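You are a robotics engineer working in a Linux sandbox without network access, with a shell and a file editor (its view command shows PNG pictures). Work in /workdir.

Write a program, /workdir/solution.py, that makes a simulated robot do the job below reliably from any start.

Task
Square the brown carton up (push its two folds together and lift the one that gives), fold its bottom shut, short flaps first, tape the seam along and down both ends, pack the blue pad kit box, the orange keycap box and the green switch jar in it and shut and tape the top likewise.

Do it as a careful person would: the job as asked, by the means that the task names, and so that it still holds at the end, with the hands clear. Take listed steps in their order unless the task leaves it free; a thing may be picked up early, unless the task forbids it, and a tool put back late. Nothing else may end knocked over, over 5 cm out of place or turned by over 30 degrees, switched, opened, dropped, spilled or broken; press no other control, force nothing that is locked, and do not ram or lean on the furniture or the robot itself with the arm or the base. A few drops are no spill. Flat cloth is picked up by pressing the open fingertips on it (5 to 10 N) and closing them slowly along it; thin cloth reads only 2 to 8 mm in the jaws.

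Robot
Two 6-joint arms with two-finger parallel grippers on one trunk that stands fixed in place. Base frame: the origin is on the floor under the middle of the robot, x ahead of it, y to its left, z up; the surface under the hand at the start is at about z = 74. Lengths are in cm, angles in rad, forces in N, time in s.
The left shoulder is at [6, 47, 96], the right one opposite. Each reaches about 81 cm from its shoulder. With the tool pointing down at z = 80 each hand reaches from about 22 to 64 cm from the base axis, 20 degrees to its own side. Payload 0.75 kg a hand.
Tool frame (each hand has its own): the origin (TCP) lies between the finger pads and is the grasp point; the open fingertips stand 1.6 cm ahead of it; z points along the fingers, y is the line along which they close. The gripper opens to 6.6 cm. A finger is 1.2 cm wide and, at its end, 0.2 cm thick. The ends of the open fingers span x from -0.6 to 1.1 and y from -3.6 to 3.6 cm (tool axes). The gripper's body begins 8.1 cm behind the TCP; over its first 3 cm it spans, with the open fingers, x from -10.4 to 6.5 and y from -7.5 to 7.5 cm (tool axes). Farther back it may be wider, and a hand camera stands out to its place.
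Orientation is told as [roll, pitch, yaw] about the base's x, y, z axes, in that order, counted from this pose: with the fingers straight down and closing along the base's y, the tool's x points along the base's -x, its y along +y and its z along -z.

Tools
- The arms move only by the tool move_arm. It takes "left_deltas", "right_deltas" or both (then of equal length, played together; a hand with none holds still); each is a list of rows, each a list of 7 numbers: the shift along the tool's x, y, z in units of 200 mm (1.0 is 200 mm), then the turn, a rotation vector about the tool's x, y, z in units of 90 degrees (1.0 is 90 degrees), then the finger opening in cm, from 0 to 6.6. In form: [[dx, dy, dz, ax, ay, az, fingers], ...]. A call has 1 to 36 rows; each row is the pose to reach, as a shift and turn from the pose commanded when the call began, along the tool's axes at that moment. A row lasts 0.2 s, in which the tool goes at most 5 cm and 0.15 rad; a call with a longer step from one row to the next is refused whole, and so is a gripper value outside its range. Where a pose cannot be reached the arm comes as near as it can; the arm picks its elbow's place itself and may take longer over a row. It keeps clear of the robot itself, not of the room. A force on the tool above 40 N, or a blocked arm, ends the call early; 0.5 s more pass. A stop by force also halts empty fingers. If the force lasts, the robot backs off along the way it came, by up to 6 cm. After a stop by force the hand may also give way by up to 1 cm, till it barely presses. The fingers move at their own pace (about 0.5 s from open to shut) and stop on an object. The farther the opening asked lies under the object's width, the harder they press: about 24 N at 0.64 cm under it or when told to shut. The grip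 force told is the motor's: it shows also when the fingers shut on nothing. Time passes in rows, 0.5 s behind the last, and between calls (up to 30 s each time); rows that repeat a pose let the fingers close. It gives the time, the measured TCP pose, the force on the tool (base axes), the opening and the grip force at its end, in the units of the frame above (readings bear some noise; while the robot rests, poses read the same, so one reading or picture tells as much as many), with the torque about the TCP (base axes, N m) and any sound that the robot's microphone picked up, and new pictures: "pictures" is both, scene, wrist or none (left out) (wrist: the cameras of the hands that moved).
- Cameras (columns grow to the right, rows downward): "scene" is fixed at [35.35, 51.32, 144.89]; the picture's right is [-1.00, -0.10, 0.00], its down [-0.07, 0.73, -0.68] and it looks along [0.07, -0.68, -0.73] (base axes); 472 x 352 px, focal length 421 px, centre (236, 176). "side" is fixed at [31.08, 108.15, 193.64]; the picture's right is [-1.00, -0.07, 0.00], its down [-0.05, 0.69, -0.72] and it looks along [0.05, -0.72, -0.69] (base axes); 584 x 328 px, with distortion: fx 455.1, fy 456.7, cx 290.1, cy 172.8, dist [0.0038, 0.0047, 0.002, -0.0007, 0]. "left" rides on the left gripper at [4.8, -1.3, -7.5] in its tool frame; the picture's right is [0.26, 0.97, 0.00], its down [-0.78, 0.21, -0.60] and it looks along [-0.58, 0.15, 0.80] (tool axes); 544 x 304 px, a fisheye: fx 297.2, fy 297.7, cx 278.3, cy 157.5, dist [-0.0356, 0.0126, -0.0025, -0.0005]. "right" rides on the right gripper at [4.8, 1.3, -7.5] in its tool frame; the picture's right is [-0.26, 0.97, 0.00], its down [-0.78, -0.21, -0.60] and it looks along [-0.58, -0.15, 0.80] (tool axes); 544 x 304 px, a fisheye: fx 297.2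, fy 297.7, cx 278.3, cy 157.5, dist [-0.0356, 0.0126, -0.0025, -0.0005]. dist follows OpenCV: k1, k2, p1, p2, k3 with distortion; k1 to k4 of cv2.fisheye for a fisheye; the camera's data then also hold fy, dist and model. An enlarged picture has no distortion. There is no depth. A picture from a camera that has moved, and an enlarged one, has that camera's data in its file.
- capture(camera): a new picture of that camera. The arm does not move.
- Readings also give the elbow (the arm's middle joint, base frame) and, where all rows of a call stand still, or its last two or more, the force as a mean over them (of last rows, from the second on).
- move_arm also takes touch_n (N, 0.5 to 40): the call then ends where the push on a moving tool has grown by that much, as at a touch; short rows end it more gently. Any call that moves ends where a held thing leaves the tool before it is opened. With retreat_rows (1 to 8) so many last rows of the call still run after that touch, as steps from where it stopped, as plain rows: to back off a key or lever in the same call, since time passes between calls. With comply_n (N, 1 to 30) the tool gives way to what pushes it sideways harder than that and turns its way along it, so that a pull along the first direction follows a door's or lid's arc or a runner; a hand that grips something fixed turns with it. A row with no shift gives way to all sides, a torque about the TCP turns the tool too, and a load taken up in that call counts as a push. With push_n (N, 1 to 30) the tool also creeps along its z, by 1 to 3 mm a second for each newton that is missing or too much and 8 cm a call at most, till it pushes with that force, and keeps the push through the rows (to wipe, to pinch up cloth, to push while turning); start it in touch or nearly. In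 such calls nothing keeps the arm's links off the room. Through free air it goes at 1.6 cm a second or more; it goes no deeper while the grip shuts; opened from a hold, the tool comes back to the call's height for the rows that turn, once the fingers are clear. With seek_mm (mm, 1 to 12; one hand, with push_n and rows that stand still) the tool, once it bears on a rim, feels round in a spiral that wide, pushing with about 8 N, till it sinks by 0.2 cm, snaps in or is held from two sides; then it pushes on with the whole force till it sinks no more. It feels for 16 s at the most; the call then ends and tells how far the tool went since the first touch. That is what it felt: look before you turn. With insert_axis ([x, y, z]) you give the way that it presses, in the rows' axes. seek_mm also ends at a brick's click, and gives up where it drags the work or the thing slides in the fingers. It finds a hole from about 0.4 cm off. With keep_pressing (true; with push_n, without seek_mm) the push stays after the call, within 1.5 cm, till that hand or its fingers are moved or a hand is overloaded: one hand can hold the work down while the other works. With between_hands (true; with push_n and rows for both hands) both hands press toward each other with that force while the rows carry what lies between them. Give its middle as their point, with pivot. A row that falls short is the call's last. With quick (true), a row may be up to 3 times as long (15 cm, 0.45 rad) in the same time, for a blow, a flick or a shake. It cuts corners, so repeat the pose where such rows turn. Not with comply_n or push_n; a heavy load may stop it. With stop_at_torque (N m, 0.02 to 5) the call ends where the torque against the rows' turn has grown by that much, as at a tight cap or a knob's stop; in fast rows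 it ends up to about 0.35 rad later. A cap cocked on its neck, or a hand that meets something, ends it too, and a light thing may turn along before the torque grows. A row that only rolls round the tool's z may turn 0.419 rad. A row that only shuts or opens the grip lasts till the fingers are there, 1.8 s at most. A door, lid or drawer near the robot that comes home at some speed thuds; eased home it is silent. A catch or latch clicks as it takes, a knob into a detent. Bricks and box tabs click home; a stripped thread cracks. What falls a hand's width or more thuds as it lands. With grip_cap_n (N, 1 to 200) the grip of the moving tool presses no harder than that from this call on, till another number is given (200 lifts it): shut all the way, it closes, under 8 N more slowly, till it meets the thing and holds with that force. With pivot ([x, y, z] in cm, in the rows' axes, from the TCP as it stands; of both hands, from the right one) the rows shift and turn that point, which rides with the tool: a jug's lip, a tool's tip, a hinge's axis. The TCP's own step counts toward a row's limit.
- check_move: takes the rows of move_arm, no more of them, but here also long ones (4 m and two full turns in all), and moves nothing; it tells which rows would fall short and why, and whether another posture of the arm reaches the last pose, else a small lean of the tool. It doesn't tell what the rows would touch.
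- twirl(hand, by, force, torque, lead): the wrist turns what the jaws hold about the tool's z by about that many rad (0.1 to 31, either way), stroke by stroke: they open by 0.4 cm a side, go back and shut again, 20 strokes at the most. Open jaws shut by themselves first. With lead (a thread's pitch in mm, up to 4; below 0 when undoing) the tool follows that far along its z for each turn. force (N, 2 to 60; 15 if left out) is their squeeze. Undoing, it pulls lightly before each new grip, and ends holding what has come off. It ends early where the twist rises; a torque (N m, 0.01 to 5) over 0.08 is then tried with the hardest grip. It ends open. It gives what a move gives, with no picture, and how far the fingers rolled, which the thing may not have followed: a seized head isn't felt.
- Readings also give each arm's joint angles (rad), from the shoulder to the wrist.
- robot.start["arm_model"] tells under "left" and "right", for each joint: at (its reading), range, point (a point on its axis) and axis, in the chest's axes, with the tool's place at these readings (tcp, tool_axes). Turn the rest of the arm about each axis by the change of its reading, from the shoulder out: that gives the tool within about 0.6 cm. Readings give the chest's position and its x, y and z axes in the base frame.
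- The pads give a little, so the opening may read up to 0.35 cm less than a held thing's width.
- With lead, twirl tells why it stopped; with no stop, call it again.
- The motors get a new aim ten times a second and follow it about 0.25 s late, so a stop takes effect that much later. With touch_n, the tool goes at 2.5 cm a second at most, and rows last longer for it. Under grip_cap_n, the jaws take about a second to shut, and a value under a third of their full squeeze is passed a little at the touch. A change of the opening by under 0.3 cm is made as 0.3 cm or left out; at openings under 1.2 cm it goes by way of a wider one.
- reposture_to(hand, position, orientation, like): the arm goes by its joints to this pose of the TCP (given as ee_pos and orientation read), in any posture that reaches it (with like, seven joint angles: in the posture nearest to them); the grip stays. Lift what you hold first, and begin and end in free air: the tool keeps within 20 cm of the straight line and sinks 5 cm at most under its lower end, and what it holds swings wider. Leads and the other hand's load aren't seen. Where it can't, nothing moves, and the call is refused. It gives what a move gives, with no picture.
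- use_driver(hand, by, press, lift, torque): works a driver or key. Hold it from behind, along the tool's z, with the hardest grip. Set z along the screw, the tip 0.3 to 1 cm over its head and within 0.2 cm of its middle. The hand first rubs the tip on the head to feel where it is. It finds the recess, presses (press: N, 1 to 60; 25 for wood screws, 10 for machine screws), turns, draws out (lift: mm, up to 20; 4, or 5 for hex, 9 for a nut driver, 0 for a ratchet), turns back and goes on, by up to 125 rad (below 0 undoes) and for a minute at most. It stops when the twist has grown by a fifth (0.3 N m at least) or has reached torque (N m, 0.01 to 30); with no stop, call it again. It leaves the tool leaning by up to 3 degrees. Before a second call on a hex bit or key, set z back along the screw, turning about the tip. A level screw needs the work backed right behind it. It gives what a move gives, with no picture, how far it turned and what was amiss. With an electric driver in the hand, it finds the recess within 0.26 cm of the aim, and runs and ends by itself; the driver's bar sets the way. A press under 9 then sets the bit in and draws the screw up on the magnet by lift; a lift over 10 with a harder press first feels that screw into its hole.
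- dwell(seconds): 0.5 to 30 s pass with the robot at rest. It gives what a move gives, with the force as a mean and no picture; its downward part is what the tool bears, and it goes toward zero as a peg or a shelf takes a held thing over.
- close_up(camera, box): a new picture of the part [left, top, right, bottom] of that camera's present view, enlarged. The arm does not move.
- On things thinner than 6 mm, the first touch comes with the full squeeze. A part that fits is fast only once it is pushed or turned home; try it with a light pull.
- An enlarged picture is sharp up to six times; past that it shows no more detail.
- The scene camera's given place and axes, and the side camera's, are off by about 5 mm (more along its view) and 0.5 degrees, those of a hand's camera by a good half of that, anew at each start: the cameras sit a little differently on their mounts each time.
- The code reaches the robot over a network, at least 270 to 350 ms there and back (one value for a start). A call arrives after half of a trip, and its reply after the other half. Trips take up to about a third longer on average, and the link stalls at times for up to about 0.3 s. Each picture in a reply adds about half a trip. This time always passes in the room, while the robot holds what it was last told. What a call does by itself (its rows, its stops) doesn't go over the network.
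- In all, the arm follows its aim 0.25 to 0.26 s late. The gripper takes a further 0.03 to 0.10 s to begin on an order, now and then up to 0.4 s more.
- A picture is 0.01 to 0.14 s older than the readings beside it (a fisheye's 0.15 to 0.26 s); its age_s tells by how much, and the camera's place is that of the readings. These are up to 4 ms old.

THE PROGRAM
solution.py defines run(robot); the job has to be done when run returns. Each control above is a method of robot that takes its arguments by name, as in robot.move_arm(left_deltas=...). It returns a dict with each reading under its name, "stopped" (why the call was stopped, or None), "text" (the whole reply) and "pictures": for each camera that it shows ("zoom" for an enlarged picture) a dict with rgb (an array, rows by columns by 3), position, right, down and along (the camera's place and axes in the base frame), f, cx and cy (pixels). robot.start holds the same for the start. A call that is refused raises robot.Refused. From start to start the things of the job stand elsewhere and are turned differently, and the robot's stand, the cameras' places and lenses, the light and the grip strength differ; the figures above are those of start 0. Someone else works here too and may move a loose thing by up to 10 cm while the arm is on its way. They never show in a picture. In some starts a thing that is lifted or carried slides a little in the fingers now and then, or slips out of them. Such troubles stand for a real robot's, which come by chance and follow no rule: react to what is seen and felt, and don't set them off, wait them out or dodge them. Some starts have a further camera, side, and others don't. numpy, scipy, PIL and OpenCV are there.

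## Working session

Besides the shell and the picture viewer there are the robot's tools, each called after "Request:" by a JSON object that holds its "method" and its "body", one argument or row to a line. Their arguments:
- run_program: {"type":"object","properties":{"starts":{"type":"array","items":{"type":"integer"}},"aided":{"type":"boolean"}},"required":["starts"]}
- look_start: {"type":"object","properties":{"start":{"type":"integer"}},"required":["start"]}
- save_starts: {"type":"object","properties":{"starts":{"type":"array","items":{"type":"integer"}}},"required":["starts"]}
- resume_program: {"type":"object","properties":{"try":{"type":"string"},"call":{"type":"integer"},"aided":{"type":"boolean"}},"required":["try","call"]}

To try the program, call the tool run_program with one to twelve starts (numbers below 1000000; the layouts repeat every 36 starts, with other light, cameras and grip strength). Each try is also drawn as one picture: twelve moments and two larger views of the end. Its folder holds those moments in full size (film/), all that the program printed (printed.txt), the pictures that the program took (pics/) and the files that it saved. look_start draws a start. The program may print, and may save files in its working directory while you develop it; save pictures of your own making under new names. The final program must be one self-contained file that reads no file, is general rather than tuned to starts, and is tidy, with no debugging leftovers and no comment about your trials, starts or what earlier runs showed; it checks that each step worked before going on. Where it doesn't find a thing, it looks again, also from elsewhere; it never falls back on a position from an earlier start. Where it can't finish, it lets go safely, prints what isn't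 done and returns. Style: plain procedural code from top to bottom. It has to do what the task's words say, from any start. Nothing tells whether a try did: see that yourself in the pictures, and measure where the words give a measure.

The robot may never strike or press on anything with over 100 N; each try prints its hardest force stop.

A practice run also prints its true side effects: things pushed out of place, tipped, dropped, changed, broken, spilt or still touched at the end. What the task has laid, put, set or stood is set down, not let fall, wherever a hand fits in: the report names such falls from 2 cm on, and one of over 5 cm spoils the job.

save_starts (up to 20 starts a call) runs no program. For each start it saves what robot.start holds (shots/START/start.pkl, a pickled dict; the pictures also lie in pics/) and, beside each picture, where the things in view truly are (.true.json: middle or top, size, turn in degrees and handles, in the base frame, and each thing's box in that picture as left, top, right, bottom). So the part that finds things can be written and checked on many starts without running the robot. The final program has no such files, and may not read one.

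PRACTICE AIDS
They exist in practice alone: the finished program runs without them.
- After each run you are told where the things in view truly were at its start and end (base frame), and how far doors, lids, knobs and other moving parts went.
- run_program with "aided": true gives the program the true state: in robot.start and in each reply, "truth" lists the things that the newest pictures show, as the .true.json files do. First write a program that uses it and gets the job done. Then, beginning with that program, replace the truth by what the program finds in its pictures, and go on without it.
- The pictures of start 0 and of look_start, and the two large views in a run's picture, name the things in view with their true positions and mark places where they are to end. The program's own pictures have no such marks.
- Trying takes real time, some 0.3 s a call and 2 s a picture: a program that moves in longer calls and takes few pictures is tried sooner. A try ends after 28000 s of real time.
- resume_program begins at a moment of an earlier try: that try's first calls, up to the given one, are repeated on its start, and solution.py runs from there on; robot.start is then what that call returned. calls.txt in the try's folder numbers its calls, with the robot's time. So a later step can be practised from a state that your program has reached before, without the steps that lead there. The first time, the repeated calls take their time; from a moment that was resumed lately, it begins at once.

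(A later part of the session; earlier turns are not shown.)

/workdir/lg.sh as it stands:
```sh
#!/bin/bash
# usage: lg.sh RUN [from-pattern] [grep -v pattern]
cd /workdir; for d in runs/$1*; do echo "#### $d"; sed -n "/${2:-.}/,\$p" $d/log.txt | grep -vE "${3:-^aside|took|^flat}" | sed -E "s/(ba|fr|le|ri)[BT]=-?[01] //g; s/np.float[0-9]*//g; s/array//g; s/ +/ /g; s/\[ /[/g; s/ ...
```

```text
truly, at the start (base frame, cm): brown carton middle [47.3, -4.0, 74.2], turned -90.0 degrees; blue pad kit box middle [37.4, 24.0, 75.9], turned 142.0 degrees; brown carton inside top [42.8, -4.0, 81.8], turned -90.0 degrees; orange keycap box middle [49.8, 21.0, 75.3], turned -90.0 degrees; green switch jar middle [60.3, 19.0, 76.2], turned -90.0 degrees; brown carton back bottom flap middle [38.4, -19.0, 75.1], turned to 0.0 degrees (shut 90.0, open 0.0); brown carton front bottom flap middle [38.4, -4.0, 74.2], turned to 0.0 degrees (shut 90.0, open 0.0); brown carton left bottom flap middle [38.8, -0.5, 74.8], turned to 0.0 degrees (shut 90.0, open 0.0); brown carton right bottom flap middle [38.8, -22.5, 74.4], turned to -0.0 degrees (shut 90.0, open 0.0); brown carton back wall middle [47.3, -19.0, 75.1], turned to 178.0 degrees (shut 90.0, open 0.0); brown carton left wall middle [47.3, -0.5, 74.8], turned to 2.0 degrees (shut 90.0, open 0.0); brown carton right wall middle [47.3, -22.5, 74.4], turned to 2.0 degrees (shut 90.0, open 0.0); brown carton back top flap middle [56.2, -19.0, 75.1], turned to 0.0 degrees (shut 90.0, open 0.0); brown carton front top flap middle [56.2, -4.0, 74.2], turned to 0.0 degrees (shut 90.0, open 0.0); brown carton left top flap middle [55.8, -0.5, 74.8], turned to 0.0 degrees (shut 90.0, open 0.0); green plug middle [48.4, 48.5, 74.5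], turned -90.0 degrees
truly, at the end (base frame, cm): brown carton middle [37.9, 5.1, 79.2], turned -10.0 degrees; brown carton front top flap middle [37.2, 1.3, 84.3], turned to 90.3 degrees (shut 90.0, open 0.0); brown carton left top flap middle [29.2, -1.2, 83.9], turned to 90.0 degrees (shut 90.0, open 0.0); brown carton back top flap middle [35.6, -6.2, 84.3], turned to 90.3 degrees (shut 90.0, open 0.0); brown carton back wall middle [34.9, -10.0, 79.2], turned to 89.1 degrees (shut 90.0, open 0.0); brown carton left wall middle [25.4, -0.4, 79.2], turned to 90.9 degrees (shut 90.0, open 0.0); red tape gun middle [49.6, -42.6, 76.9], turned -10.0 degrees; brown carton right top flap middle [43.7, -3.7, 83.9], turned to 90.0 degrees (shut 90.0, open 0.0); brown carton front bottom flap middle [37.2, 1.3, 74.2], turned to 90.0 degrees (shut 90.0, open 0.0); green cable middle [38.8, 53.5, 74.3]
truly, parts that move: brown carton back bottom flap turns from 90 (shut) to 0 (open) degrees: 0 at the start, -2.4 to 90.3 on the way, 90 at the end; brown carton front bottom flap turns from 90 (shut) to 0 (open) degrees: 0 at the start, -3.3 to 90.3 on the way, 90 at the end; brown carton left bottom flap turns from 90 (shut) to 0 (open) degrees: 0 at the start, 0 to 149.8 on the way, 89.7 at the end; brown carton right bottom flap turns from 90 (shut) to 0 (open) degrees: -0 at the start, -0 to 150 on the way, 89.7 at the end; brown carton back wall turns from 90 (shut) to 0 (open) degrees: 178 at the start, 45.5 to 178 on the way, 89.1 at the end; brown carton left wall turns from 90 (shut) to 0 (open) degrees: 2 at the start, 2 to 134.5 on the way, 90.9 at the end; brown carton right wall turns from 90 (shut) to 0 (open) degrees: 2 at the start, 2 to 134.5 on the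 way, 90.9 at the end; brown carton back top flap turns from 90 (shut) to 0 (open) degrees: 0 at the start, -65.7 to 90.3 on the way, 90.3 at the end
The carton is packed, shut and taped.

start 187: the program ran to its end; ended at 2258 s after 1499 calls; force stops 0; side effects: none; picture: runs/086_start187/film.png
truly, at the start (base frame, cm): brown carton middle [37.3, -19.0, 74.2], turned -90.0 degrees; blue pad kit box middle [26.1, 2.5, 75.9], turned -118.0 degrees; brown carton inside top [32.8, -19.0, 81.8], turned -90.0 degrees; orange keycap box middle [42.1, 8.0, 75.3], turned 95.0 degrees; green switch jar middle [50.3, 4.0, 76.2], turned -90.0 degrees; brown carton back wall middle [37.3, -34.0, 75.1], turned to 178.0 degrees (shut 90.0, open 0.0); brown carton back bottom flap middle [28.4, -34.0, 75.1], turned to 0.0 degrees (shut 90.0, open 0.0); brown carton back top flap middle [46.2, -34.0, 75.1], turned to 0.0 degrees (shut 90.0, open 0.0); brown carton front bottom flap middle [28.4, -19.0, 74.2], turned to 0.0 degrees (shut 90.0, open 0.0); brown carton left wall middle [37.3, -15.5, 74.8], turned to 2.0 degrees (shut 90.0, open 0.0); brown carton front top flap middle [46.2, -19.0, 74.2], turned to 0.0 degrees (shut 90.0, open 0.0); brown carton left bottom flap middle [28.8, -15.5, 74.8], turned to 0.0 degrees (shut 90.0, open 0.0); brown carton left top flap middle [45.8, -15.5, 74.8], turned to 0.0 degrees (shut 90.0, open 0.0); red tape gun middle [39.3, -57.0, 76.9], turned -10.0 degrees; leaflet middle [68.3, -25.0, 87.3], turned -90.0 degrees; green plug middle [38.4, 33.5, 74.5], turned -90.0 degrees
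truly, at the end (base frame, cm): brown carton middle [37.2, 4.5, 79.2], turned -10.0 degrees; green cable middle [28.8, 38.5, 74.3]; green plug middle [38.4, 33.5, 74.5], turned -90.0 degrees; brown carton back top flap middle [35.1, -6.8, 84.3], turned to 90.2 degrees (shut 90.0, open 0.0); brown carton front top flap middle [36.6, 0.8, 84.3], turned to 90.3 degrees (shut 90.0, open 0.0); brown carton back wall middle [34.5, -10.6, 79.2], turned to 89.7 degrees (shut 90.0, open 0.0); brown carton left top flap middle [28.6, -1.8, 83.9], turned to 90.0 degrees (shut 90.0, open 0.0); green plug middle [38.4, 43.5, 74.5], turned -90.0 degrees; brown carton left wall middle [24.8, -1.1, 79.2], turned to 90.3 degrees (shut 90.0, open 0.0); second keyboard half middle [49.8, 38.7, 76.1], turned -90.0 degrees; brown carton right top flap middle [43.1, -4.3, 83.9], turned to 90.0 degrees (shut 90.0, open 0.0); blue plug middle [38.1, 48.2, 74.4], turned -90.0 degrees; red tape gun middle [38.8, -57.6, 76.9], turned -7.0 degrees
truly, parts that move: brown carton back wall turns from 90 (shut) to 0 (open) degrees: 178 at the start, 45 to 178 on the way, 89.7 at the end; brown carton back bottom flap turns from 90 (shut) to 0 (open) degrees: 0 at the start, -2 to 90.7 on the way, 90 at the end; brown carton back top flap turns from 90 (shut) to 0 (open) degrees: 0 at the start, -68.2 to 90.3 on the way, 90.2 at the end; brown carton front bottom flap turns from 90 (shut) to 0 (open) degrees: 0 at the start, -0.1 to 90.8 on the way, 90 at the end; brown carton left wall turns from 90 (shut) to 0 (open) degrees: 2 at the start, 2 to 135 on the way, 90.3 at the end; brown carton front top flap turns from 90 (shut) to 0 (open) degrees: 0 at the start, -66.8 to 90.3 on the way, 90.3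 at the end; brown carton left bottom flap turns from 90 (shut) to 0 (open) degrees: 0 at the start, 0 to 151.8 on the way, 89.7 at the end; brown carton left top flap turns from 90 (shut) to 0 (open) degrees: 0 at the start, 0 to 142.1 on the way, 90 at the end
The carton is packed, shut and taped.

start 188: the program ran to its end; ended at 2342 s after 1506 calls; force stops 1, the hardest at 40 N; side effects: none; picture: runs/086_start188/film.png
truly, at the start (base frame, cm): brown carton middle [37.8, -6.9, 74.2], turned -85.0 degrees; blue pad kit box middle [25.6, 20.2, 75.9], turned -115.0 degrees; brown carton inside top [33.3, -7.3, 81.8], turned -85.0 degrees; orange keycap box middle [39.9, 13.1, 75.3], turned -15.0 degrees; green switch jar middle [51.8, 12.1, 76.2], turned -82.0 degrees; brown carton left bottom flap middle [29.0, -4.1, 74.8], turned to 0.0 degrees (shut 90.0, open 0.0); brown carton front bottom flap middle [28.9, -7.7, 74.2], turned to 0.0 degrees (shut 90.0, open 0.0); brown carton left wall middle [37.4, -3.4, 74.8], turned to 2.0 degrees (shut 90.0, open 0.0); brown carton back bottom flap middle [30.3, -22.6, 75.1], turned to 0.0 degrees (shut 90.0, open 0.0); brown carton back wall middle [39.1, -21.8, 75.1], turned to 178.0 degrees (shut 90.0, open 0.0); brown carton left top flap middle [45.9, -2.6, 74.8], turned to 0.0 degrees (shut 90.0, open 0.0); brown carton front top flap middle [46.6, -6.1, 74.2], turned to 0.0 degrees (shut 90.0, open 0.0); brown carton back top flap middle [48.0, -21.0, 75.1], turned to 0.0 degrees (shut 90.0, open 0.0); leaflet middle [63.2, -13.3, 87.3], turned -90.0 degrees; green plug middle [38.4, 43.5, 74.5], turned -90.0 degrees; red tape gun middle [39.2, -47.4, 76.9], turned -1.0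 degrees
truly, at the end (base frame, cm): brown carton middle [37.2, 5.7, 79.2], turned -14.0 degrees; brown carton front top flap middle [36.3, 1.9, 84.3], turned to 90.3 degrees (shut 90.0, open 0.0); brown carton left top flap middle [28.1, 0.0, 83.9], turned to 90.0 degrees (shut 90.0, open 0.0); brown carton back top flap middle [34.3, -5.5, 84.3], turned to 90.3 degrees (shut 90.0, open 0.0); red tape gun middle [38.8, -47.6, 76.9], turned 4.0 degrees; brown carton back wall middle [33.4, -9.2, 79.2], turned to 89.9 degrees (shut 90.0, open 0.0); green plug middle [38.4, 43.5, 74.5], turned -90.0 degrees; brown carton left wall middle [24.4, 0.9, 79.2], turned to 90.1 degrees (shut 90.0, open 0.0); green cable middle [28.8, 48.5, 74.3]; brown carton right top flap middle [42.4, -3.6, 83.9], turned to 90.0 degrees (shut 90.0, open 0.0); green plug middle [38.4, 53.5, 74.5], turned -90.0 degrees; brown carton back bottom flap middle [34.3, -5.5, 74.2], turned to 90.0 degrees (shut 90.0, open 0.0)
truly, parts that move: brown carton left bottom flap turns from 90 (shut) to 0 (open) degrees: 0 at the start, 0 to 152.5 on the way, 89.7 at the end; brown carton front bottom flap turns from 90 (shut) to 0 (open) degrees: 0 at the start, -4.3 to 90.3 on the way, 90 at the end; brown carton left wall turns from 90 (shut) to 0 (open) degrees: 2 at the start, 2 to 135 on the way, 90.1 at the end; brown carton back bottom flap turns from 90 (shut) to 0 (open) degrees: 0 at the start, -5.7 to 90.3 on the way, 90 at the end; brown carton back wall turns from 90 (shut) to 0 (open) degrees: 178 at the start, 45 to 178 on the way, 89.9 at the end; brown carton left top flap turns from 90 (shut) to 0 (open) degrees: 0 at the start, -1.8 to 143.7 on the way, 90 at the end; brown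 carton front top flap turns from 90 (shut) to 0 (open) degrees: 0 at the start, -68.5 to 90.3 on the way, 90.3 at the end; brown carton back top flap turns from 90 (shut) to 0 (open) degrees: 0 at the start, -70 to 90.3 on the way, 90.3 at the end
The carton is packed, shut and taped.

start 189: the program ran to its end; ended at 1952 s after 1325 calls; force stops 0; side effects: none; picture: runs/086_start189/film.png
truly, at the start (base frame, cm): brown carton middle [43.0, -13.8, 74.2], turned -82.0 degrees; blue pad kit box middle [32.2, 11.7, 75.9], turned 48.0 degrees; brown carton inside top [38.6, -14.4, 81.8], turned -82.0 degrees; orange keycap box middle [45.2, 23.0, 75.3], turned 100.0 degrees; green switch jar middle [55.0, 14.0, 76.2], turned -85.0 degrees; brown carton front bottom flap middle [34.2, -15.1, 74.2], turned to 0.0 degrees (shut 90.0, open 0.0); brown carton left bottom flap middle [34.1, -11.6, 74.8], turned to 0.0 degrees (shut 90.0, open 0.0); brown carton left wall middle [42.5, -10.3, 74.8], turned to 2.0 degrees (shut 90.0, open 0.0); brown carton back bottom flap middle [36.4, -29.9, 75.1], turned to 0.0 degrees (shut 90.0, open 0.0); brown carton back wall middle [45.2, -28.6, 75.1], turned to 178.0 degrees (shut 90.0, open 0.0); brown carton left top flap middle [50.9, -9.1, 74.8], turned to 0.0 degrees (shut 90.0, open 0.0); brown carton front top flap middle [51.8, -12.5, 74.2], turned to 0.0 degrees (shut 90.0, open 0.0); brown carton back top flap middle [54.0, -27.3, 75.1], turned to 0.0 degrees (shut 90.0, open 0.0); leaflet middle [71.7, -10.8, 87.3], turned -83.0 degrees; red tape gun middle [48.0, -52.1, 76.9], turned -11.0 degrees
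truly, at the end (base frame, cm): brown carton middle [36.7, 4.9, 79.2], turned -9.0 degrees; brown carton front top flap middle [36.1, 1.1, 84.3], turned to 90.3 degrees (shut 90.0, open 0.0); brown carton back top flap middle [35.0, -6.6, 84.3], turned to 90.3 degrees (shut 90.0, open 0.0); brown carton left top flap middle [28.2, -1.6, 83.9], turned to 90.0 degrees (shut 90.0, open 0.0); brown carton back wall middle [34.4, -10.3, 79.2], turned to 90.4 degrees (shut 90.0, open 0.0); brown carton left wall middle [24.5, -1.0, 79.2], turned to 89.6 degrees (shut 90.0, open 0.0); green cable middle [33.8, 48.5, 74.3]; brown carton right top flap middle [42.8, -3.9, 83.9], turned to 90.0 degrees (shut 90.0, open 0.0); green plug middle [43.4, 43.5, 74.5], turned -90.0 degrees; red tape gun middle [48.1, -52.9, 76.9], turned -12.0 degrees
truly, parts that move: brown carton front bottom flap turns from 90 (shut) to 0 (open) degrees: 0 at the start, -2.9 to 90.3 on the way, 90 at the end; brown carton left bottom flap turns from 90 (shut) to 0 (open) degrees: 0 at the start, 0 to 150.2 on the way, 89.7 at the end; brown carton left wall turns from 90 (shut) to 0 (open) degrees: 2 at the start, 2 to 135 on the way, 89.6 at the end; brown carton back bottom flap turns from 90 (shut) to 0 (open) degrees: 0 at the start, -2.6 to 90.3 on the way, 90 at the end; brown carton back wall turns from 90 (shut) to 0 (open) degrees: 178 at the start, 45 to 178 on the way, 90.4 at the end; brown carton left top flap turns from 90 (shut) to 0 (open) degrees: 0 at the start, -2.2 to 143.1 on the way, 90 at the end; brown carton front top flap turns from 90 (shut) to 0 (open) degrees: 0 at the start, -67.7 to 90.3 on the way, 90.3 at the end; brown carton back top flap turns from 90 (shut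) to 0 (open) degrees: 0 at the start, -67 to 90.3 on the way, 90.3 at the end
The carton is packed, shut and taped.

start 190: the program ran to its end; ended at 2168 s after 1448 calls; force stops 0; side effects: none; picture: runs/086_start190/film.png
truly, at the start (base frame, cm): brown carton middle [46.0, -11.9, 74.2], turned -116.0 degrees; blue pad kit box middle [32.7, 10.2, 75.9], turned -163.0 degrees; brown carton inside top [42.0, -9.9, 81.8], turned -116.0 degrees; orange keycap box middle [46.0, 21.6, 75.3], turned -170.0 degrees; green switch jar middle [51.9, 11.8, 76.2], turned -124.0 degrees; brown carton back bottom flap middle [31.5, -21.5, 75.1], turned to 0.0 degrees (shut 90.0, open 0.0); brown carton front bottom flap middle [38.1, -8.0, 74.2], turned to 0.0 degrees (shut 90.0, open 0.0); brown carton right bottom flap middle [30.3, -24.8, 74.4], turned to -0.0 degrees (shut 90.0, open 0.0); brown carton left bottom flap middle [40.0, -5.0, 74.8], turned to 0.0 degrees (shut 90.0, open 0.0); brown carton back wall middle [39.4, -25.4, 75.1], turned to 178.0 degrees (shut 90.0, open 0.0); brown carton left wall middle [47.6, -8.8, 74.8], turned to 2.0 degrees (shut 90.0, open 0.0); green plug middle [43.4, 43.5, 74.5], turned -90.0 degrees; brown carton back top flap middle [47.4, -29.3, 75.1], turned to 0.0 degrees (shut 90.0, open 0.0); brown carton front top flap middle [54.0, -15.8, 74.2], turned to 0.0 degrees (shut 90.0, open 0.0); brown carton left top flap middle [55.2, -12.5, 74.8], turned to 0.0 degrees (shut 90.0, open 0.0); green cable middle [33.8, 48.5, 74.3]
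truly, at the end (base frame, cm): brown carton middle [37.2, 5.1, 79.2], turned -10.0 degrees; brown carton front top flap middle [36.6, 1.4, 84.3], turned to 90.3 degrees (shut 90.0, open 0.0); brown carton back top flap middle [34.8, -6.2, 84.3], turned to 90.3 degrees (shut 90.0, open 0.0); brown carton left top flap middle [28.4, -1.3, 83.9], turned to 90.0 degrees (shut 90.0, open 0.0); brown carton back wall middle [34.2, -9.9, 79.2], turned to 88.2 degrees (shut 90.0, open 0.0); brown carton left wall middle [24.7, -0.5, 79.2], turned to 91.8 degrees (shut 90.0, open 0.0); brown carton right top flap middle [43.0, -3.5, 83.9], turned to 90.0 degrees (shut 90.0, open 0.0); red tape gun middle [44.0, -53.4, 76.9], turned -28.0 degrees; brown carton front bottom flap middle [36.6, 1.4, 74.2], turned to 90.0 degrees (shut 90.0, open 0.0)
truly, parts that move: brown carton back bottom flap turns from 90 (shut) to 0 (open) degrees: 0 at the start, -5.2 to 90.4 on the way, 90 at the end; brown carton front bottom flap turns from 90 (shut) to 0 (open) degrees: 0 at the start, -3.9 to 90.4 on the way, 90 at the end; brown carton right bottom flap turns from 90 (shut) to 0 (open) degrees: -0 at the start, -0 to 151.2 on the way, 89.7 at the end; brown carton left bottom flap turns from 90 (shut) to 0 (open) degrees: 0 at the start, 0 to 141.9 on the way, 89.7 at the end; brown carton back wall turns from 90 (shut) to 0 (open) degrees: 178 at the start, 45 to 178 on the way, 88.2 at the end; brown carton left wall turns from 90 (shut) to 0 (open) degrees: 2 at the start, 2 to 135 on the way, 91.8 at the end; brown carton back top flap turns from 90 (shut) to 0 (open) degrees: 0 at the start, -62.8 to 90.3 on the way, 90.3 at the end; brown carton front top flap turns from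 90 (shut) to 0 (open) degrees: 0 at the start, -64.7 to 90.3 on the way, 90.3 at the end
The carton is packed, shut and taped.

start 176: the program ran to its end; ended at 2219 s after 1452 calls; force stops 2, the hardest at 40 N; side effects: none; picture: runs/086_start176/film.png
truly, at the start (base frame, cm): brown carton middle [37.3, -4.0, 74.2], turned -90.0 degrees; blue pad kit box middle [28.5, 14.5, 75.9], turned 125.0 degrees; brown carton inside top [32.8, -4.0, 81.8], turned -90.0 degrees; orange keycap box middle [40.9, 19.8, 75.3], turned 77.0 degrees; green switch jar middle [50.3, 19.0, 76.2], turned -90.0 degrees; brown carton back wall middle [37.3, -19.0, 75.1], turned to 178.0 degrees (shut 90.0, open 0.0); brown carton back bottom flap middle [28.4, -19.0, 75.1], turned to 0.0 degrees (shut 90.0, open 0.0); brown carton front bottom flap middle [28.4, -4.0, 74.2], turned to 0.0 degrees (shut 90.0, open 0.0); brown carton right bottom flap middle [28.8, -22.5, 74.4], turned to -0.0 degrees (shut 90.0, open 0.0); brown carton right wall middle [37.3, -22.5, 74.4], turned to 2.0 degrees (shut 90.0, open 0.0); brown carton left bottom flap middle [28.8, -0.5, 74.8], turned to 0.0 degrees (shut 90.0, open 0.0); brown carton left wall middle [37.3, -0.5, 74.8], turned to 2.0 degrees (shut 90.0, open 0.0); brown carton back top flap middle [46.2, -19.0, 75.1], turned to 0.0 degrees (shut 90.0, open 0.0); brown carton front top flap middle [46.2, -4.0, 74.2], turned to 0.0 degrees (shut 90.0, open 0.0); brown carton right top flap middle [45.8, -22.5, 74.4], turned to -0.0 degrees (shut 90.0, open 0.0); brown carton left top flap middle [45.8, -0.5, 74.8], turned to 0.0 degrees (shut 90.0, open 0.0)
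truly, at the end (base frame, cm): brown carton middle [38.4, 5.4, 79.2], turned -19.0 degrees; brown carton left top flap middle [28.8, 0.5, 83.9], turned to 90.0 degrees (shut 90.0, open 0.0); brown carton front top flap middle [37.1, 1.8, 84.3], turned to 90.3 degrees (shut 90.0, open 0.0); red tape gun middle [40.4, -43.3, 76.9], turned -12.0 degrees; brown carton back top flap middle [34.4, -5.5, 84.3], turned to 90.3 degrees (shut 90.0, open 0.0); brown carton back wall middle [33.1, -9.1, 79.2], turned to 89.5 degrees (shut 90.0, open 0.0); brown carton left wall middle [25.2, 1.8, 79.2], turned to 90.5 degrees (shut 90.0, open 0.0); brown carton right top flap middle [42.7, -4.3, 83.9], turned to 90.0 degrees (shut 90.0, open 0.0); green cable middle [28.8, 53.5, 74.3]; brown carton right wall middle [46.3, -5.6, 79.2], turned to 90.5 degrees (shut 90.0, open 0.0)
truly, parts that move: brown carton back wall turns from 90 (shut) to 0 (open) degrees: 178 at the start, 45 to 178 on the way, 89.5 at the end; brown carton back bottom flap turns from 90 (shut) to 0 (open) degrees: 0 at the start, -8.1 to 90.3 on the way, 90 at the end; brown carton front bottom flap turns from 90 (shut) to 0 (open) degrees: 0 at the start, -6.5 to 90.3 on the way, 90 at the end; brown carton right bottom flap turns from 90 (shut) to 0 (open) degrees: -0 at the start, -0.1 to 153.6 on the way, 89.7 at the end; brown carton right wall turns from 90 (shut) to 0 (open) degrees: 2 at the start, 2 to 135 on the way, 90.5 at the end; brown carton left bottom flap turns from 90 (shut) to 0 (open) degrees: 0 at the start, 0 to 146.2 on the way, 89.7 at the end; brown carton left wall turns from 90 (shut) to 0 (open) degrees: 2 at the start, 2 to 135 on the way, 90.5 at the end; brown carton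 back top flap turns from 90 (shut) to 0 (open) degrees: 0 at the start, -67.1 to 90.3 on the way, 90.3 at the end
The carton is packed, shut and taped.
```

```bash
cd /workdir; cp -r src /tmp/src_bak12; ./lg.sh 086_start183 "== cleared" | head -70; echo; grep -hE "^(turned|squeeze):" runs/086*/log.txt | cut -c1-80
```

```text
#### runs/086_start183
== cleared call 125 t=184
 #13 tube [36.2 -22.1 -77.9 2.5] share 0.95
 err [-0.1 -1 0 0.5] w [1 0.2 0 ]
== tube call 133 t=192
 press r p=[38.6 -26.7 76.8] err=[0.2 0.1 0.7] F=[-4 -3 16] o=0.0 g=25.8
 dragged r p=[40.2 -19.1 76.8] err=[0.6 -0.3 0.7] F=[-7 -8 10] o=0.0 g=25.8
 #14 tube [37.8 -14.3 -77.6 2.4] share 0.92
 err [0.1 -1 -0.2 0.4] w [1 0.2 0 ]
== tube call 157 t=232
 press r p=[39.9 -18.8 76.8] err=[0 0.1 0.4] F=[-2 -3 10] o=0.0 g=26.1
 dragged r p=[40.6 -11.2 76.8] err=[0.4 -0.3 0.4] F=[-6 -10 7] o=0.0 g=25.9
 #15 tube [38.5 -6.6 -75.4 1.8] share 0.93
 err [0.4 -0.7 -0.4 -0.2] w [1 0.3 0 ]
== tube call 178 t=269
 press l p=[29.1 -1.4 76.6] err=[0 -0.1 0.5] F=[-2 4 10] o=0.0 g=23.2
 press r p=[39.1 -27.7 76.7] err=[0.2 -0.1 0.5] F=[-5 -2 15] o=0.0 g=25.6
 dragged l p=[30.9 -1.5 76.6] err=[0.6 -0.1 0.5] F=[-4 9 6] o=0.0 g=22.8
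 dragged r p=[34.2 -29.2 76.7] err=[0.9 0.1 0.6] F=[8 2 3] o=0.0 g=26.1
 #16 tube [38.4 -8.5 -89.9 1.5] share 0.89
 err [0.5 -0.7 -0.4 -0.5] w [1 0 -0]
== tube call 201 t=308
lift [-0.18, 0.08] 1.3 0
hover [(0.1), (0.07)] span 38.96
given 1.26
 35 l p=[36.5 2.7 75.3] err=[0.8 0.4 0.3] F=[5 -2 3] o=0.0 g=25.0
 35 r p=[36.6 -33.4 84.1] err=[0.7 -1.2 0.2] F=[0 -8 -2] o=1.21 g=0.0
35: t=350 c=[38.5 -15.3 78.8] az=-89 w=[1 0 -0] leW=37 
 #17 tube [38.2 -9.8 -89.8 31.2] share 0.87
 err [0.2 -0.9 0.2 -0.3] w [1 0 -0]
== tube call 240 t=372
 90 r p=[35.7 -20.4 90.1] err=[0.1 -0.5 -0.2] F=[-6 -6 1] o=4.46 g=0.5
90: t=404 c=[38.2 -10.1 82 ] az=-89 w=[1 0 -0] leW=92 
press 0.9
 TEXT 267 stopped in row 2 (right hand): the held thing left the tool; the commanded pose is now the measured one
 STOPPED 267 stopped in row 2 (right hand): the held thing left the tool; the commanded pose is now the measured one
 136 r p=[35.7 -12.1 85 ] err=[0.1 0 0.2] F=[-6 -5 4] o=4.46 g=0.2
136: t=425 c=[38.3 -4.6 79.7] az=-88 w=[1 0 -0] leW=135 
 #18 tube [38.6 -10.8 -89 92.2] share 0.83
 err [0.1 -1.3 -0.2 0.6] w [1 0 -0]
== tube call 291 t=451
 pinch r p=[34.6 -9.7 90.7] err=[0.1 0.5 1.2] F=[-2 -1 12] o=0.25 g=33.4
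== standing call 301 t=490
 #19 standing [33.6 -14.5 -7.1 78.2 1.9 -0.5 93 93 ] share 0.09
 truth? told_standing ValueError('slice step cannot be zero')
 #20 standing [33.3 -19.2 -28.9 84.9 -1.3 0.6 84 86.9] share 0.11
 truth? told_standing ValueError('slice step cannot be zero')
 #21 standing [31.5 -21.4 -11 90.7 -2.6 -2.4 92.9 92.9] share 0.07
 truth? told_standing ValueError('slice step cannot be zero')
 #22 tube [34.7 -8.5 -73.2 18.9] share 0.35
 err [-7.9 7 88.2 -29.9] w [0.3 -0.9 0 ]
 #23 tube [37.3 -5.5 -74.4 6.4] share 0.36
 err [-5.3 10 87 -42.4] w [0.3 -0.9 0 ]
 #24 tube [36.4 -8.1 -73.9 14.6] share 0.29
 err [-6.2 7.4 87.5 -34.2] w [0.3 -0.9 0 ]
END ['the lying carton is not found, and the steps after that are not done']

squeeze: t=1213 c=[37.5 -5.5 86.6] az=-16 w=[-0. -0. -1.] baB=90 frB=90 leB=90 l
turned: t=1226 c=[39.3 -2.7 85.1] az=165 w=[-0. -0.  1.] baB=90 frB=90 leB=90 le
squeeze: t=1111 c=[37.6 -5.2 86.7] az=-16 w=[-0. -0. -1.] baB=90 frB=90 leB=90 l
turned: t=1124 c=[35.8 -2.2 82.2] az=167 w=[-0.  -0.1  1. ] baB=90 frB=90 leB=90
squeeze: t=1140 c=[37.9 -5.8 86.6] az=-18 w=[-0. -0. -1.] baB=90 frB=90 leB=90 l
turned: t=1153 c=[40.6 -2.8 83.4] az=172 w=[-0.  -0.1  1. ] baB=90 frB=90 leB=90
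squeeze: t=1130 c=[36.3 -5.4 86.6] az=-15 w=[-0. -0. -1.] baB=90 frB=90 leB=90 l
turned: t=1143 c=[36.7 -0.7 83. ] az=143 w=[-0.2 -0.1  1. ] baB=90 frB=90 leB=90
squeeze: t=1619 c=[39.5 -4.  86.6] az=-24 w=[-0. -0. -1.] baB=90 frB=90 leB=90 l
turned: t=1632 c=[42.2 -2.5 84.9] az=164 w=[-0. -0.  1.] baB=90 frB=90 leB=90 le
squeeze: t=1213 c=[37.2 -3.5 86.6] az=-19 w=[-0. -0. -1.] baB=90 frB=90 leB=90 l
turned: t=1226 c=[35.  -1.  82.7] az=147 w=[-0.1  0.1  1. ] baB=90 frB=90 leB=90
squeeze: t=1251 c=[37.4 -4.6 86.6] az=-15 w=[-0. -0. -1.] baB=90 frB=90 leB=90 l
turned: t=1264 c=[36.8 -2.1 82.4] az=168 w=[0. 0. 1.] baB=90 frB=90 leB=90 leW=8
squeeze: t=1165 c=[37.5 -6.5 86.6] az=-15 w=[-0. -0. -1.] baB=90 frB=90 leB=90 l
turned: t=1178 c=[32.5 -2.3 80.9] az=168 w=[0. 0. 1.] baB=90 baT=3 frB=90 leB=90
squeeze: t=1316 c=[36.6 -4.8 86.6] az=-17 w=[-0. -0. -1.] baB=90 frB=90 leB=90 l
turned: t=1329 c=[38.7 -1.4 84.5] az=136 w=[-0.2 -0.1  1. ] baB=90 frB=90 leB=90
squeeze: t=995 c=[36.6 -5.  86.6] az=-17 w=[-0. -0. -1.] baB=90 frB=90 leB=90 le
turned: t=1008 c=[38.3 -1.9 83.2] az=147 w=[-0. -0.  1.] baB=90 frB=90 leB=90 le
squeeze: t=1079 c=[36.9 -6.5 86.6] az=-15 w=[-0. -0. -1.] baB=90 frB=90 leB=90 l
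turned: t=1092 c=[36.4 -2.5 82.6] az=171 w=[ 0.  -0.1  1. ] baB=90 frB=90 leB=90
```

View /workdir/runs/086_start183/film.png

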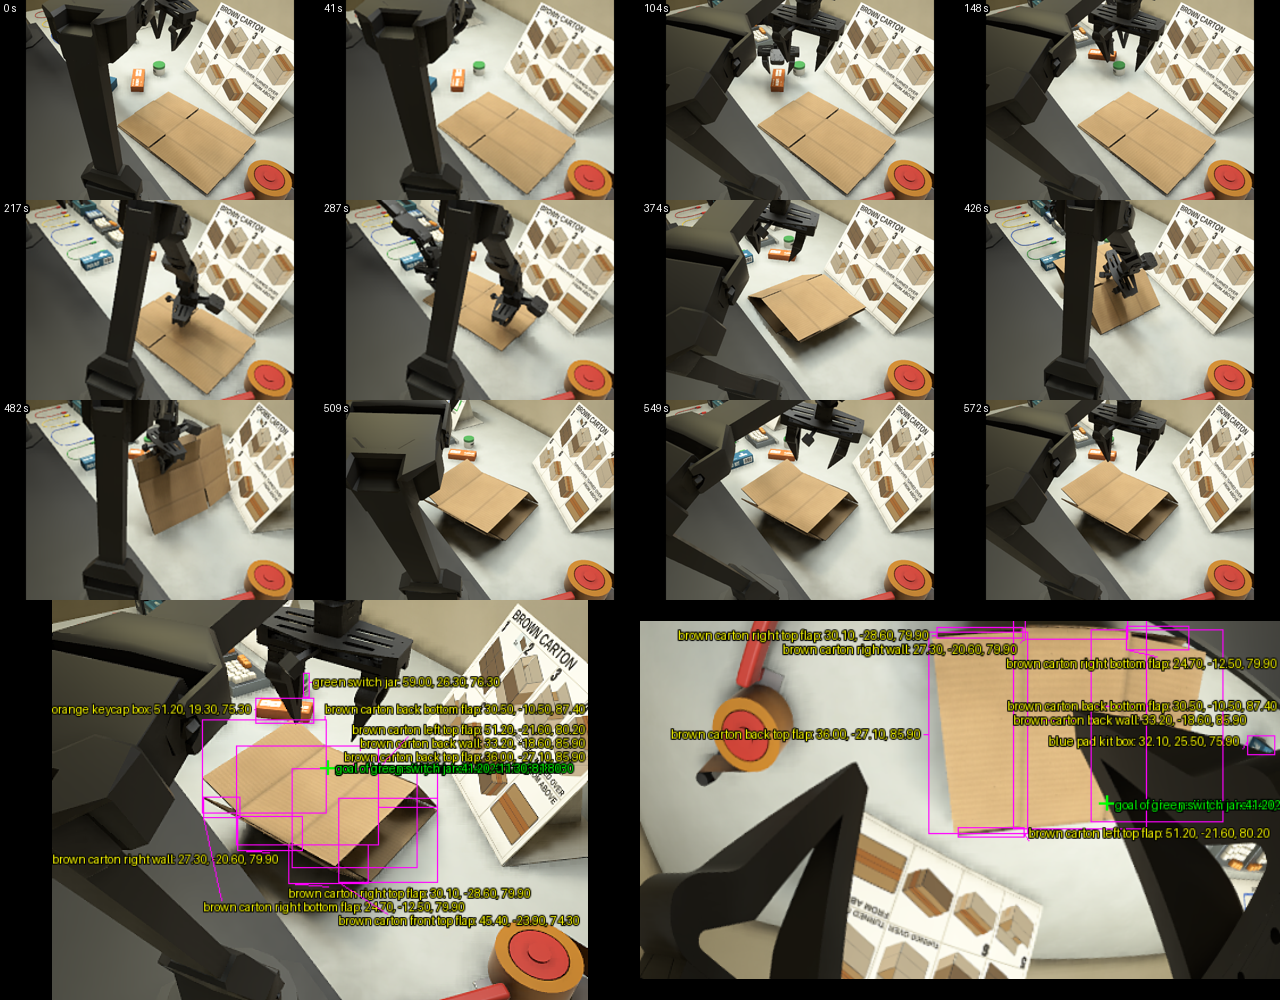

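```bash
cd /workdir && grep -h "pinch r" runs/08[36]*/log.txt | cut -c1-100; sed -n 288,304p runs/086_start183/calls.txt | cut -c1-260; ls runs/086_start183/ runs/086_start183/film; grep -n -E "TEXT|STOPPED|took|inside|aside|green|  in l|down l" runs/086_start186/log.txt | cut -c1-170 | tail -42
```

```text
  pinch r p=[33.4 -3.8 90. ] err=[0.2 0.2 0.5] F=[-2. -4.  7.] o=0.31 g=33.2
  pinch r p=[36.2 -7.8 88.9] err=[ 0.   0.1 -0.6] F=[-2. -6.  4.] o=0.26 g=33.2
  pinch r p=[33.6 -1.4 90.1] err=[-0.1  0.4  0.6] F=[-0. -1.  6.] o=0.29 g=21.0
  pinch r p=[ 34.8 -11.7  89.9] err=[0.  0.3 0.4] F=[-2. -6.  6.] o=0.28 g=30.9
  pinch r p=[36.  -3.8 89.3] err=[-0.4  0.6 -0.2] F=[-2. -7.  4.] o=0.26 g=32.8
  pinch r p=[34.8 -1.7 89.8] err=[-0.1  0.5  0.3] F=[-0.  4.  3.] o=0.26 g=33.1
  pinch r p=[35.9 -6.7 89.2] err=[-0.4  0.6 -0.3] F=[-2. -5.  3.] o=0.25 g=32.5
  pinch r p=[35.1 -7.5 89.2] err=[-0.2  0.1 -0.3] F=[-2. -8.  4.] o=0.26 g=32.0
  pinch r p=[34.4 -3.  89.6] err=[-0.1  0.1  0.1] F=[-2. -7.  5.] o=0.26 g=33.3
  pinch r p=[35.3 -7.2 89.8] err=[-0.   0.1  0.3] F=[-2. -5.  4.] o=0.27 g=33.1
  pinch r p=[35.5 -5.5 90. ] err=[0.1 0.1 0.4] F=[-2. -5.  7.] o=0.26 g=33.1
  pinch r p=[34.9 -9.5 89.8] err=[-0.1  0.2  0.3] F=[-4. -5.  8.] o=0.29 g=30.7
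  pinch r p=[34.2 -3.1 89.7] err=[-0.1  0.2  0.2] F=[-2. -5.  5.] o=0.26 g=32.8
  pinch r p=[35.4 -8.8 90.7] err=[0.3 0.5 1.1] F=[-2.  0.  9.] o=0.29 g=19.7
  pinch r p=[35.7 -8.2 90.2] err=[-0.1  0.6  0.7] F=[-3. -7.  7.] o=0.28 g=25.9
  pinch r p=[34.6 -8.2 89.8] err=[0.2 0.2 0.3] F=[-2. -3.  7.] o=0.25 g=32.7
  pinch r p=[34.6 -9.7 90.7] err=[0.1 0.5 1.2] F=[-2. -1. 12.] o=0.25 g=33.4
  pinch r p=[36.6 -6.3 89.2] err=[-0.1  0.2 -0.4] F=[-2. -2.  2.] o=0.29 g=21.5
  pinch r p=[35.1 -7.3 89. ] err=[ 0.   0.1 -0.5] F=[-2. -4.  4.] o=0.26 g=29.2
  pinch r p=[35.  -1.4 89.6] err=[-0.2  0.1  0.1] F=[-2. -7.  3.] o=0.29 g=23.0
  pinch r p=[33.9 -7.2 89.8] err=[-0.   0.3  0.2] F=[-2. -2.  5.] o=0.26 g=32.9
  pinch r p=[34.1 -8.4 89.4] err=[-0.   0.2 -0.1] F=[-2. -3.  4.] o=0.26 g=30.2
  pinch r p=[35.8 -6.3 89.7] err=[0.  0.1 0.1] F=[-2. -7.  6.] o=0.29 g=25.1
  pinch r p=[35.6 -6.9 90.2] err=[-0.   0.5  0.7] F=[-2. -3.  8.] o=0.24 g=33.2
288 451.7 s capture
289 452.3 s capture
290 452.8 s capture
291 453.3 s capture
292 461.4 s move_arm
293 462.4 s reposture_to
294 464.5 s move_arm
295 472.4 s move_arm
296 474.1 s move_arm
297 482.2 s move_arm
298 484.1 s move_arm
299 486.0 s move_arm
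300 488.4 s move_arm
301 490.3 s move_arm
302 493.6 s move_arm
303 494.7 s reposture_to
304 495.8 s reposture_to
runs/086_start183/:
calls.txt
data
film
film.png
log.txt
pics
printed.txt
solution.py
state

runs/086_start183/film:
00_0s.png
01_41s.png
02_104s.png
03_148s.png
04_217s.png
05_287s.png
06_374s.png
07_426s.png
08_482s.png
09_509s.png
10_549s.png
11_572s.png
176:  TEXT 756 heard: rip
177:  TEXT 757 heard: rip, rip, rip
180:  TEXT 761 heard: snap
196:  down l p=[41.5  7.2 83.5] err=[2.9 2.  0.8] F=[-2. 14. 10.] o=3.13 g=3.1
211:  took blue l p=[40.7 31.1 78.6] err=[ 0.3 -0.1 -0. ] F=[ 4. -1. -8.] o=5.33 g=11.1
212:  in l p=[30.3 -2.7 78.9] err=[ 0.4  0.2 -0.8] F=[  9. -12.  -6.] o=5.33 g=11.3
213:  down l p=[30.3 -2.9 78.8] err=[ 0.4 -0.   0.5] F=[1. 2. 7.] o=5.33 g=11.0
217:     inside blue [27.1 41.  30.3]
222:  took oran l p=[51.7 25.4 77.3] err=[-0.  -0.1 -0.6] F=[ 5. -3. -5.] o=4.72 g=10.9
223:  in l p=[39.4 -5.  78.9] err=[0.  0.1 0. ] F=[-8. 11.  2.] o=4.72 g=10.6
224:  down l p=[39.5 -5.1 77.8] err=[ 0.1 -0.   0.4] F=[-5.  7.  3.] o=4.72 g=10.5
228:     inside oran [34.  33.2 24. ]
230:  #63 green (array([59.8, 19.3]), 0, 5.0) err [-0.5  0.3] 0
231:  #64 green (array([60.5, 19.5]), 0, 5.0) err [0.2 0.5] 0
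232:  #65 green (array([60.5, 19.5]), 0, 5.0) err [0.2 0.5] 0
233:  took gree l p=[60.3 19.3 78.8] err=[-0.3 -0.1 -1. ] F=[10. -4. -5.] o=4.86 g=10.9
234:  in l p=[34.6 -5.2 82.3] err=[ 1.1 -0.4  2.4] F=[ 2.  0. 11.] o=4.86 g=11.5
235:  down l p=[35.  -5.4 81.5] err=[ 1.5 -0.6  3. ] F=[ 3. -1. 16.] o=5.15 g=12.1
236:  TEXT 988 heard: thud
240:     inside gree [16.6 17.8 11.9]
273:  TEXT 1212 heard: rip, snap, rip
276:  TEXT 1217 heard: snap, rip
277:  TEXT 1218 heard: rip, snap, rip
279:  TEXT 1221 heard: snap, rip, rip, rip
281:  TEXT 1222 heard: rip, rip
283:  TEXT 1225 heard: rip
286:  TEXT 1234 heard: rip, rip
288:  TEXT 1238 heard: rip, rip, rip
291:  TEXT 1242 heard: rip, snap
340:  TEXT 1463 heard: rip
341:  TEXT 1464 heard: rip
343:  TEXT 1467 heard: snap, rip, snap, rip
345:  TEXT 1468 heard: snap, rip, rip
348:  TEXT 1476 heard: rip, rip
350:  TEXT 1480 heard: rip, rip, rip
353:  TEXT 1484 heard: snap
375:  TEXT 1599 heard: rip
376:  TEXT 1600 heard: rip, rip
379:  TEXT 1604 heard: snap, rip, rip
382:  TEXT 1612 heard: rip, rip
384:  TEXT 1616 heard: rip, rip, rip
387:  TEXT 1620 heard: snap
```

```bash
cd /workdir && sed -n 205,244p runs/086_start186/log.txt | cut -c1-200; grep -h -A0 -E "^  (in|down) l" runs/08[236]*/log.txt | awk 'NR%1==0' | sed -E 's/ +/ /g' | awk '{print}' | grep -E "o=4\.[89]|o=5\.[01]" | cut -c1-80 | grep down | head -40; grep -n "def told_packed" -A14 src/b_truth.py
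```

```text
== spread call 858 t=1331
  #54 standing [ 35.8  -2.8 -11.8  92.3   1.4   1.  -34.  -33.6] share 0.66
       err [-0.3  0.1 -0.3  4.2  1.4  1.  -0.1  0.4] w [-0. -0.  1.]
  #55 blue  (array([39.1, 31.7]), 135, 5.4) err [ 0.1 -0.2] 0
  #56 blue  (array([39.4, 32.1]), 136, 5.4) err [0.4 0.2] 1
  #57 blue  (array([39.5, 32.1]), 136, 5.4) err [0.5 0.2] 1
  took blue l p=[40.7 31.1 78.6] err=[ 0.3 -0.1 -0. ] F=[ 4. -1. -8.] o=5.33 g=11.1
  in l p=[30.3 -2.7 78.9] err=[ 0.4  0.2 -0.8] F=[  9. -12.  -6.] o=5.33 g=11.3
  down l p=[30.3 -2.9 78.8] err=[ 0.4 -0.   0.5] F=[1. 2. 7.] o=5.33 g=11.0
  #58 standing [ 34.   -2.7 -11.6  92.2   0.4   1.1 -33.8 -33.5] share 0.68
       err [-0.2  0.1 -0.1  4.1  0.4  1.1  0.1  0.5] w [-0. -0.  1.]
   left ['blue', 'oran', 'gree'] {'blue': (array([-4.6,  0.8,  2.6]), 3), 'oran': (array([11.4, 29.4,  1.3]), -32), 'gree': (array([21.4, 26.6,  2.2]), 12)}
     inside blue [27.1 41.  30.3]
== packed call 911 t=1397
  #59 orang (array([51. , 23.6]), 46, 4.8) err [-0.1 -0.2] 0
  #60 orang (array([50.5, 24.5]), 47, 4.8) err [-0.6  0.7] 1
  #61 orang (array([50.9, 24.6]), 48, 4.8) err [-0.2  0.8] 2
  took oran l p=[51.7 25.4 77.3] err=[-0.  -0.1 -0.6] F=[ 5. -3. -5.] o=4.72 g=10.9
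  in l p=[39.4 -5.  78.9] err=[0.  0.1 0. ] F=[-8. 11.  2.] o=4.72 g=10.6
  down l p=[39.5 -5.1 77.8] err=[ 0.1 -0.   0.4] F=[-5.  7.  3.] o=4.72 g=10.5
  #62 standing [ 33.9  -2.7 -11.7  92.3  -0.1   1.  -33.7 -33.4] share 0.70
       err [-0.3  0.1 -0.2  4.2 -0.1  1.   0.2  0.6] w [-0. -0.  1.]
   left ['oran', 'gree'] {'blue': (array([-4.6,  0.8,  2.6]), 3), 'oran': (array([ 5.9, -0.3,  2. ]), -1), 'gree': (array([21.4, 26.6,  2.2]), 12)}
     inside oran [34.  33.2 24. ]
== packed call 953 t=1462
  #63 green (array([59.8, 19.3]), 0, 5.0) err [-0.5  0.3] 0
  #64 green (array([60.5, 19.5]), 0, 5.0) err [0.2 0.5] 0
  #65 green (array([60.5, 19.5]), 0, 5.0) err [0.2 0.5] 0
  took gree l p=[60.3 19.3 78.8] err=[-0.3 -0.1 -1. ] F=[10. -4. -5.] o=4.86 g=10.9
  in l p=[34.6 -5.2 82.3] err=[ 1.1 -0.4  2.4] F=[ 2.  0. 11.] o=4.86 g=11.5
  down l p=[35.  -5.4 81.5] err=[ 1.5 -0.6  3. ] F=[ 3. -1. 16.] o=5.15 g=12.1
  TEXT 988 heard: thud
  #66 standing [ 33.8  -2.8 -11.9  92.3  -0.9   0.8 -34.5 -33.2] share 0.74
       err [-0.4  0.  -0.4  4.2 -0.9  0.8 -0.6  0.8] w [-0. -0.  1.]
   left ['gree'] {'blue': (array([-4.5,  0.9,  2.6]), 3), 'oran': (array([ 6.4, -0.1,  2. ]), 1), 'gree': (array([ 0.9, -2.1,  2.6]), -46)}
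     inside gree [16.6 17.8 11.9]
== packed call 997 t=1522
  #67 standing [ 33.4  -2.8  -8.9  92.   73.6  78.7 -33.6 -33. ] share 0.78
       err [-0.7  0.1 -0.2  3.9 -2.6 -1.1  0.3  1. ] w [-0. -0.  1.]
== shorts call 1031 t=1570
 down l p=[35.8 -4.3 79. ] err=[-0.3 -0.3 0.5] F=[-4. 8. 8.] o=4.9 g=9.3
 down l p=[34.8 -3. 79.7] err=[ 0.3 -0.2 1.2] F=[ 0. -2. 3.] o=4.88 g=9.4
 down l p=[34.8 -3.7 79.1] err=[-0.1 -0.1 0.6] F=[-1. -0. 3.] o=4.89 g=10.1
 down l p=[34.6 -4.8 78.4] err=[-0. -0. -0.1] F=[-1. -0. 3.] o=4.9 g=11.0
 down l p=[35.4 -4.4 79.5] err=[ 0.1 -0.2 1. ] F=[ 0. -2. 3.] o=4.88 g=12.8
 down l p=[39.2 -5.7 79.3] err=[ 0.2 -0.1 0.8] F=[ 0. -1. 2.] o=4.88 g=12.2
 down l p=[33.9 -4.2 79.3] err=[ 0.4 -0.1 0.8] F=[-0. 1. 7.] o=4.9 g=9.8
 down l p=[37.7 1. 79.8] err=[ 0.5 -0.1 1.3] F=[-0. -0. 8.] o=4.86 g=9.6
 down l p=[34.8 -4.5 78.9] err=[ 0.3 -0.1 0.4] F=[-0. -2. 2.] o=4.86 g=12.6
 down l p=[35. -5.3 79.2] err=[-0.1 -0.1 0.7] F=[-0. 2. 8.] o=4.85 g=10.6
 down l p=[34.4 -5. 79. ] err=[-0. -0.2 0.5] F=[-0. 0. 7.] o=4.9 g=9.7
 down l p=[34.5 -4.7 79.2] err=[ 0.1 -0.1 0.7] F=[1. 0. 8.] o=4.86 g=10.2
 down l p=[35.6 -4.8 78.6] err=[-0.2 -0.1 0.1] F=[ 1. -1. 6.] o=4.85 g=12.4
 down l p=[34.8 -4.5 79.3] err=[ 0.4 -0.2 0.8] F=[ 2. -2. 2.] o=4.87 g=11.2
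 down l p=[33.6 -6.5 78.9] err=[-0. -0. 0.4] F=[ 1. -2. 6.] o=4.88 g=10.4
 down l p=[36.3 -5.1 78.5] err=[-0.1 -0. -0. ] F=[ 3. -2. 3.] o=4.88 g=9.8
 down l p=[34.7 -4.2 79.2] err=[ 0.1 -0. 0.7] F=[-2. 5. 8.] o=4.86 g=9.5
 down l p=[34.7 -4.8 78.7] err=[0.2 0. 0.2] F=[ 1. -1. 3.] o=4.86 g=9.4
 down l p=[34.2 -3.8 79.6] err=[-0.2 -0.3 1.1] F=[-1. 2. 4.] o=4.87 g=9.6
 down l p=[37.1 -4.6 78.7] err=[ 0.2 -0.1 0.2] F=[ 0. -2. 3.] o=4.87 g=9.8
 down l p=[36. -6. 78.9] err=[ 0. -0.1 0.4] F=[ 2. -2. 2.] o=4.88 g=11.5
 down l p=[35. -4.2 78.4] err=[-0.1 -0.1 -0.1] F=[ 2. -3. 3.] o=4.89 g=9.7
 down l p=[34.8 -4.7 79.3] err=[-0.1 -0.3 0.8] F=[-1. 2. 1.] o=4.87 g=11.5
 down l p=[35. -4.6 80. ] err=[ 0.6 -0.3 1.5] F=[ 3. -2. 8.] o=4.87 g=12.1
 down l p=[35.5 -3.7 79.4] err=[0.2 0.1 0.9] F=[-0. -1. 3.] o=4.87 g=9.3
 down l p=[37.2 -2.1 79. ] err=[ 0.1 -0.1 0.5] F=[-2. 1. 5.] o=4.88 g=10.4
 down l p=[35.7 -4.1 79.4] err=[ 0.2 -0.2 0.9] F=[-2. 2. 2.] o=4.82 g=10.6
 down l p=[35. -5.4 81.5] err=[ 1.5 -0.6 3. ] F=[ 3. -1. 16.] o=5.15 g=12.1
 down l p=[34. -4.3 79.8] err=[ 0.2 -0.5 1.3] F=[ 1. -2. 3.] o=4.9 g=10.3
 down l p=[35. -4.4 79.4] err=[1. 0.1 0.9] F=[-2. 5. 10.] o=4.82 g=11.3
 down l p=[35.4 -3.2 78.9] err=[-0.1 -0.1 0.4] F=[ 0. -1. 5.] o=4.87 g=12.2
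 down l p=[34.8 -4.2 78.8] err=[0.1 0.2 0.3] F=[-1. 0. 4.] o=4.9 g=10.0
117:def told_packed(c, f):
118-    l = np.cross(UP, f)
119-    log('   left', [k[:4] for k in S['items']], {k[:4]: (np.array([f, l, UP]) @ (vec(*t['centre']) - c), round(wrap(t['yaw'] - heading(l), 180))) for k, t in DEV['T'].items() if k in ITEMS})
120-
121-
122-def gun_truth(top):
123-    T = things(); g = T['red tape gun']; c, u, n, w = box_truth(T); f = way(-14 + wrap(heading(u) + 14, 180)); l = np.cross(UP, f)
124-    F = np.column_stack([f, l, UP]); gc = F.T @ (vec(*g['centre']) - at(c, top)); d = F.T @ (vec(*g['handles'][0]) - vec(*g['centre']))
125-    le = np.degrees(np.arctan2(-d[0], d[2])) - 10.6; side = np.degrees(np.arcsin(d[1] / 9.35))
126-    R = turn((1, 0, 0), -side) @ turn((0, 1, 0), -le) @ np.array([[0, 1, 0], [0, 0, -1], [-1, 0, 0.]])
127-    return np.r_[gc + R @ GUN_ROLLER, side, le]
128-
129-
130-@soft
131-def told_held(name, q, m, share, c, f, top):
```

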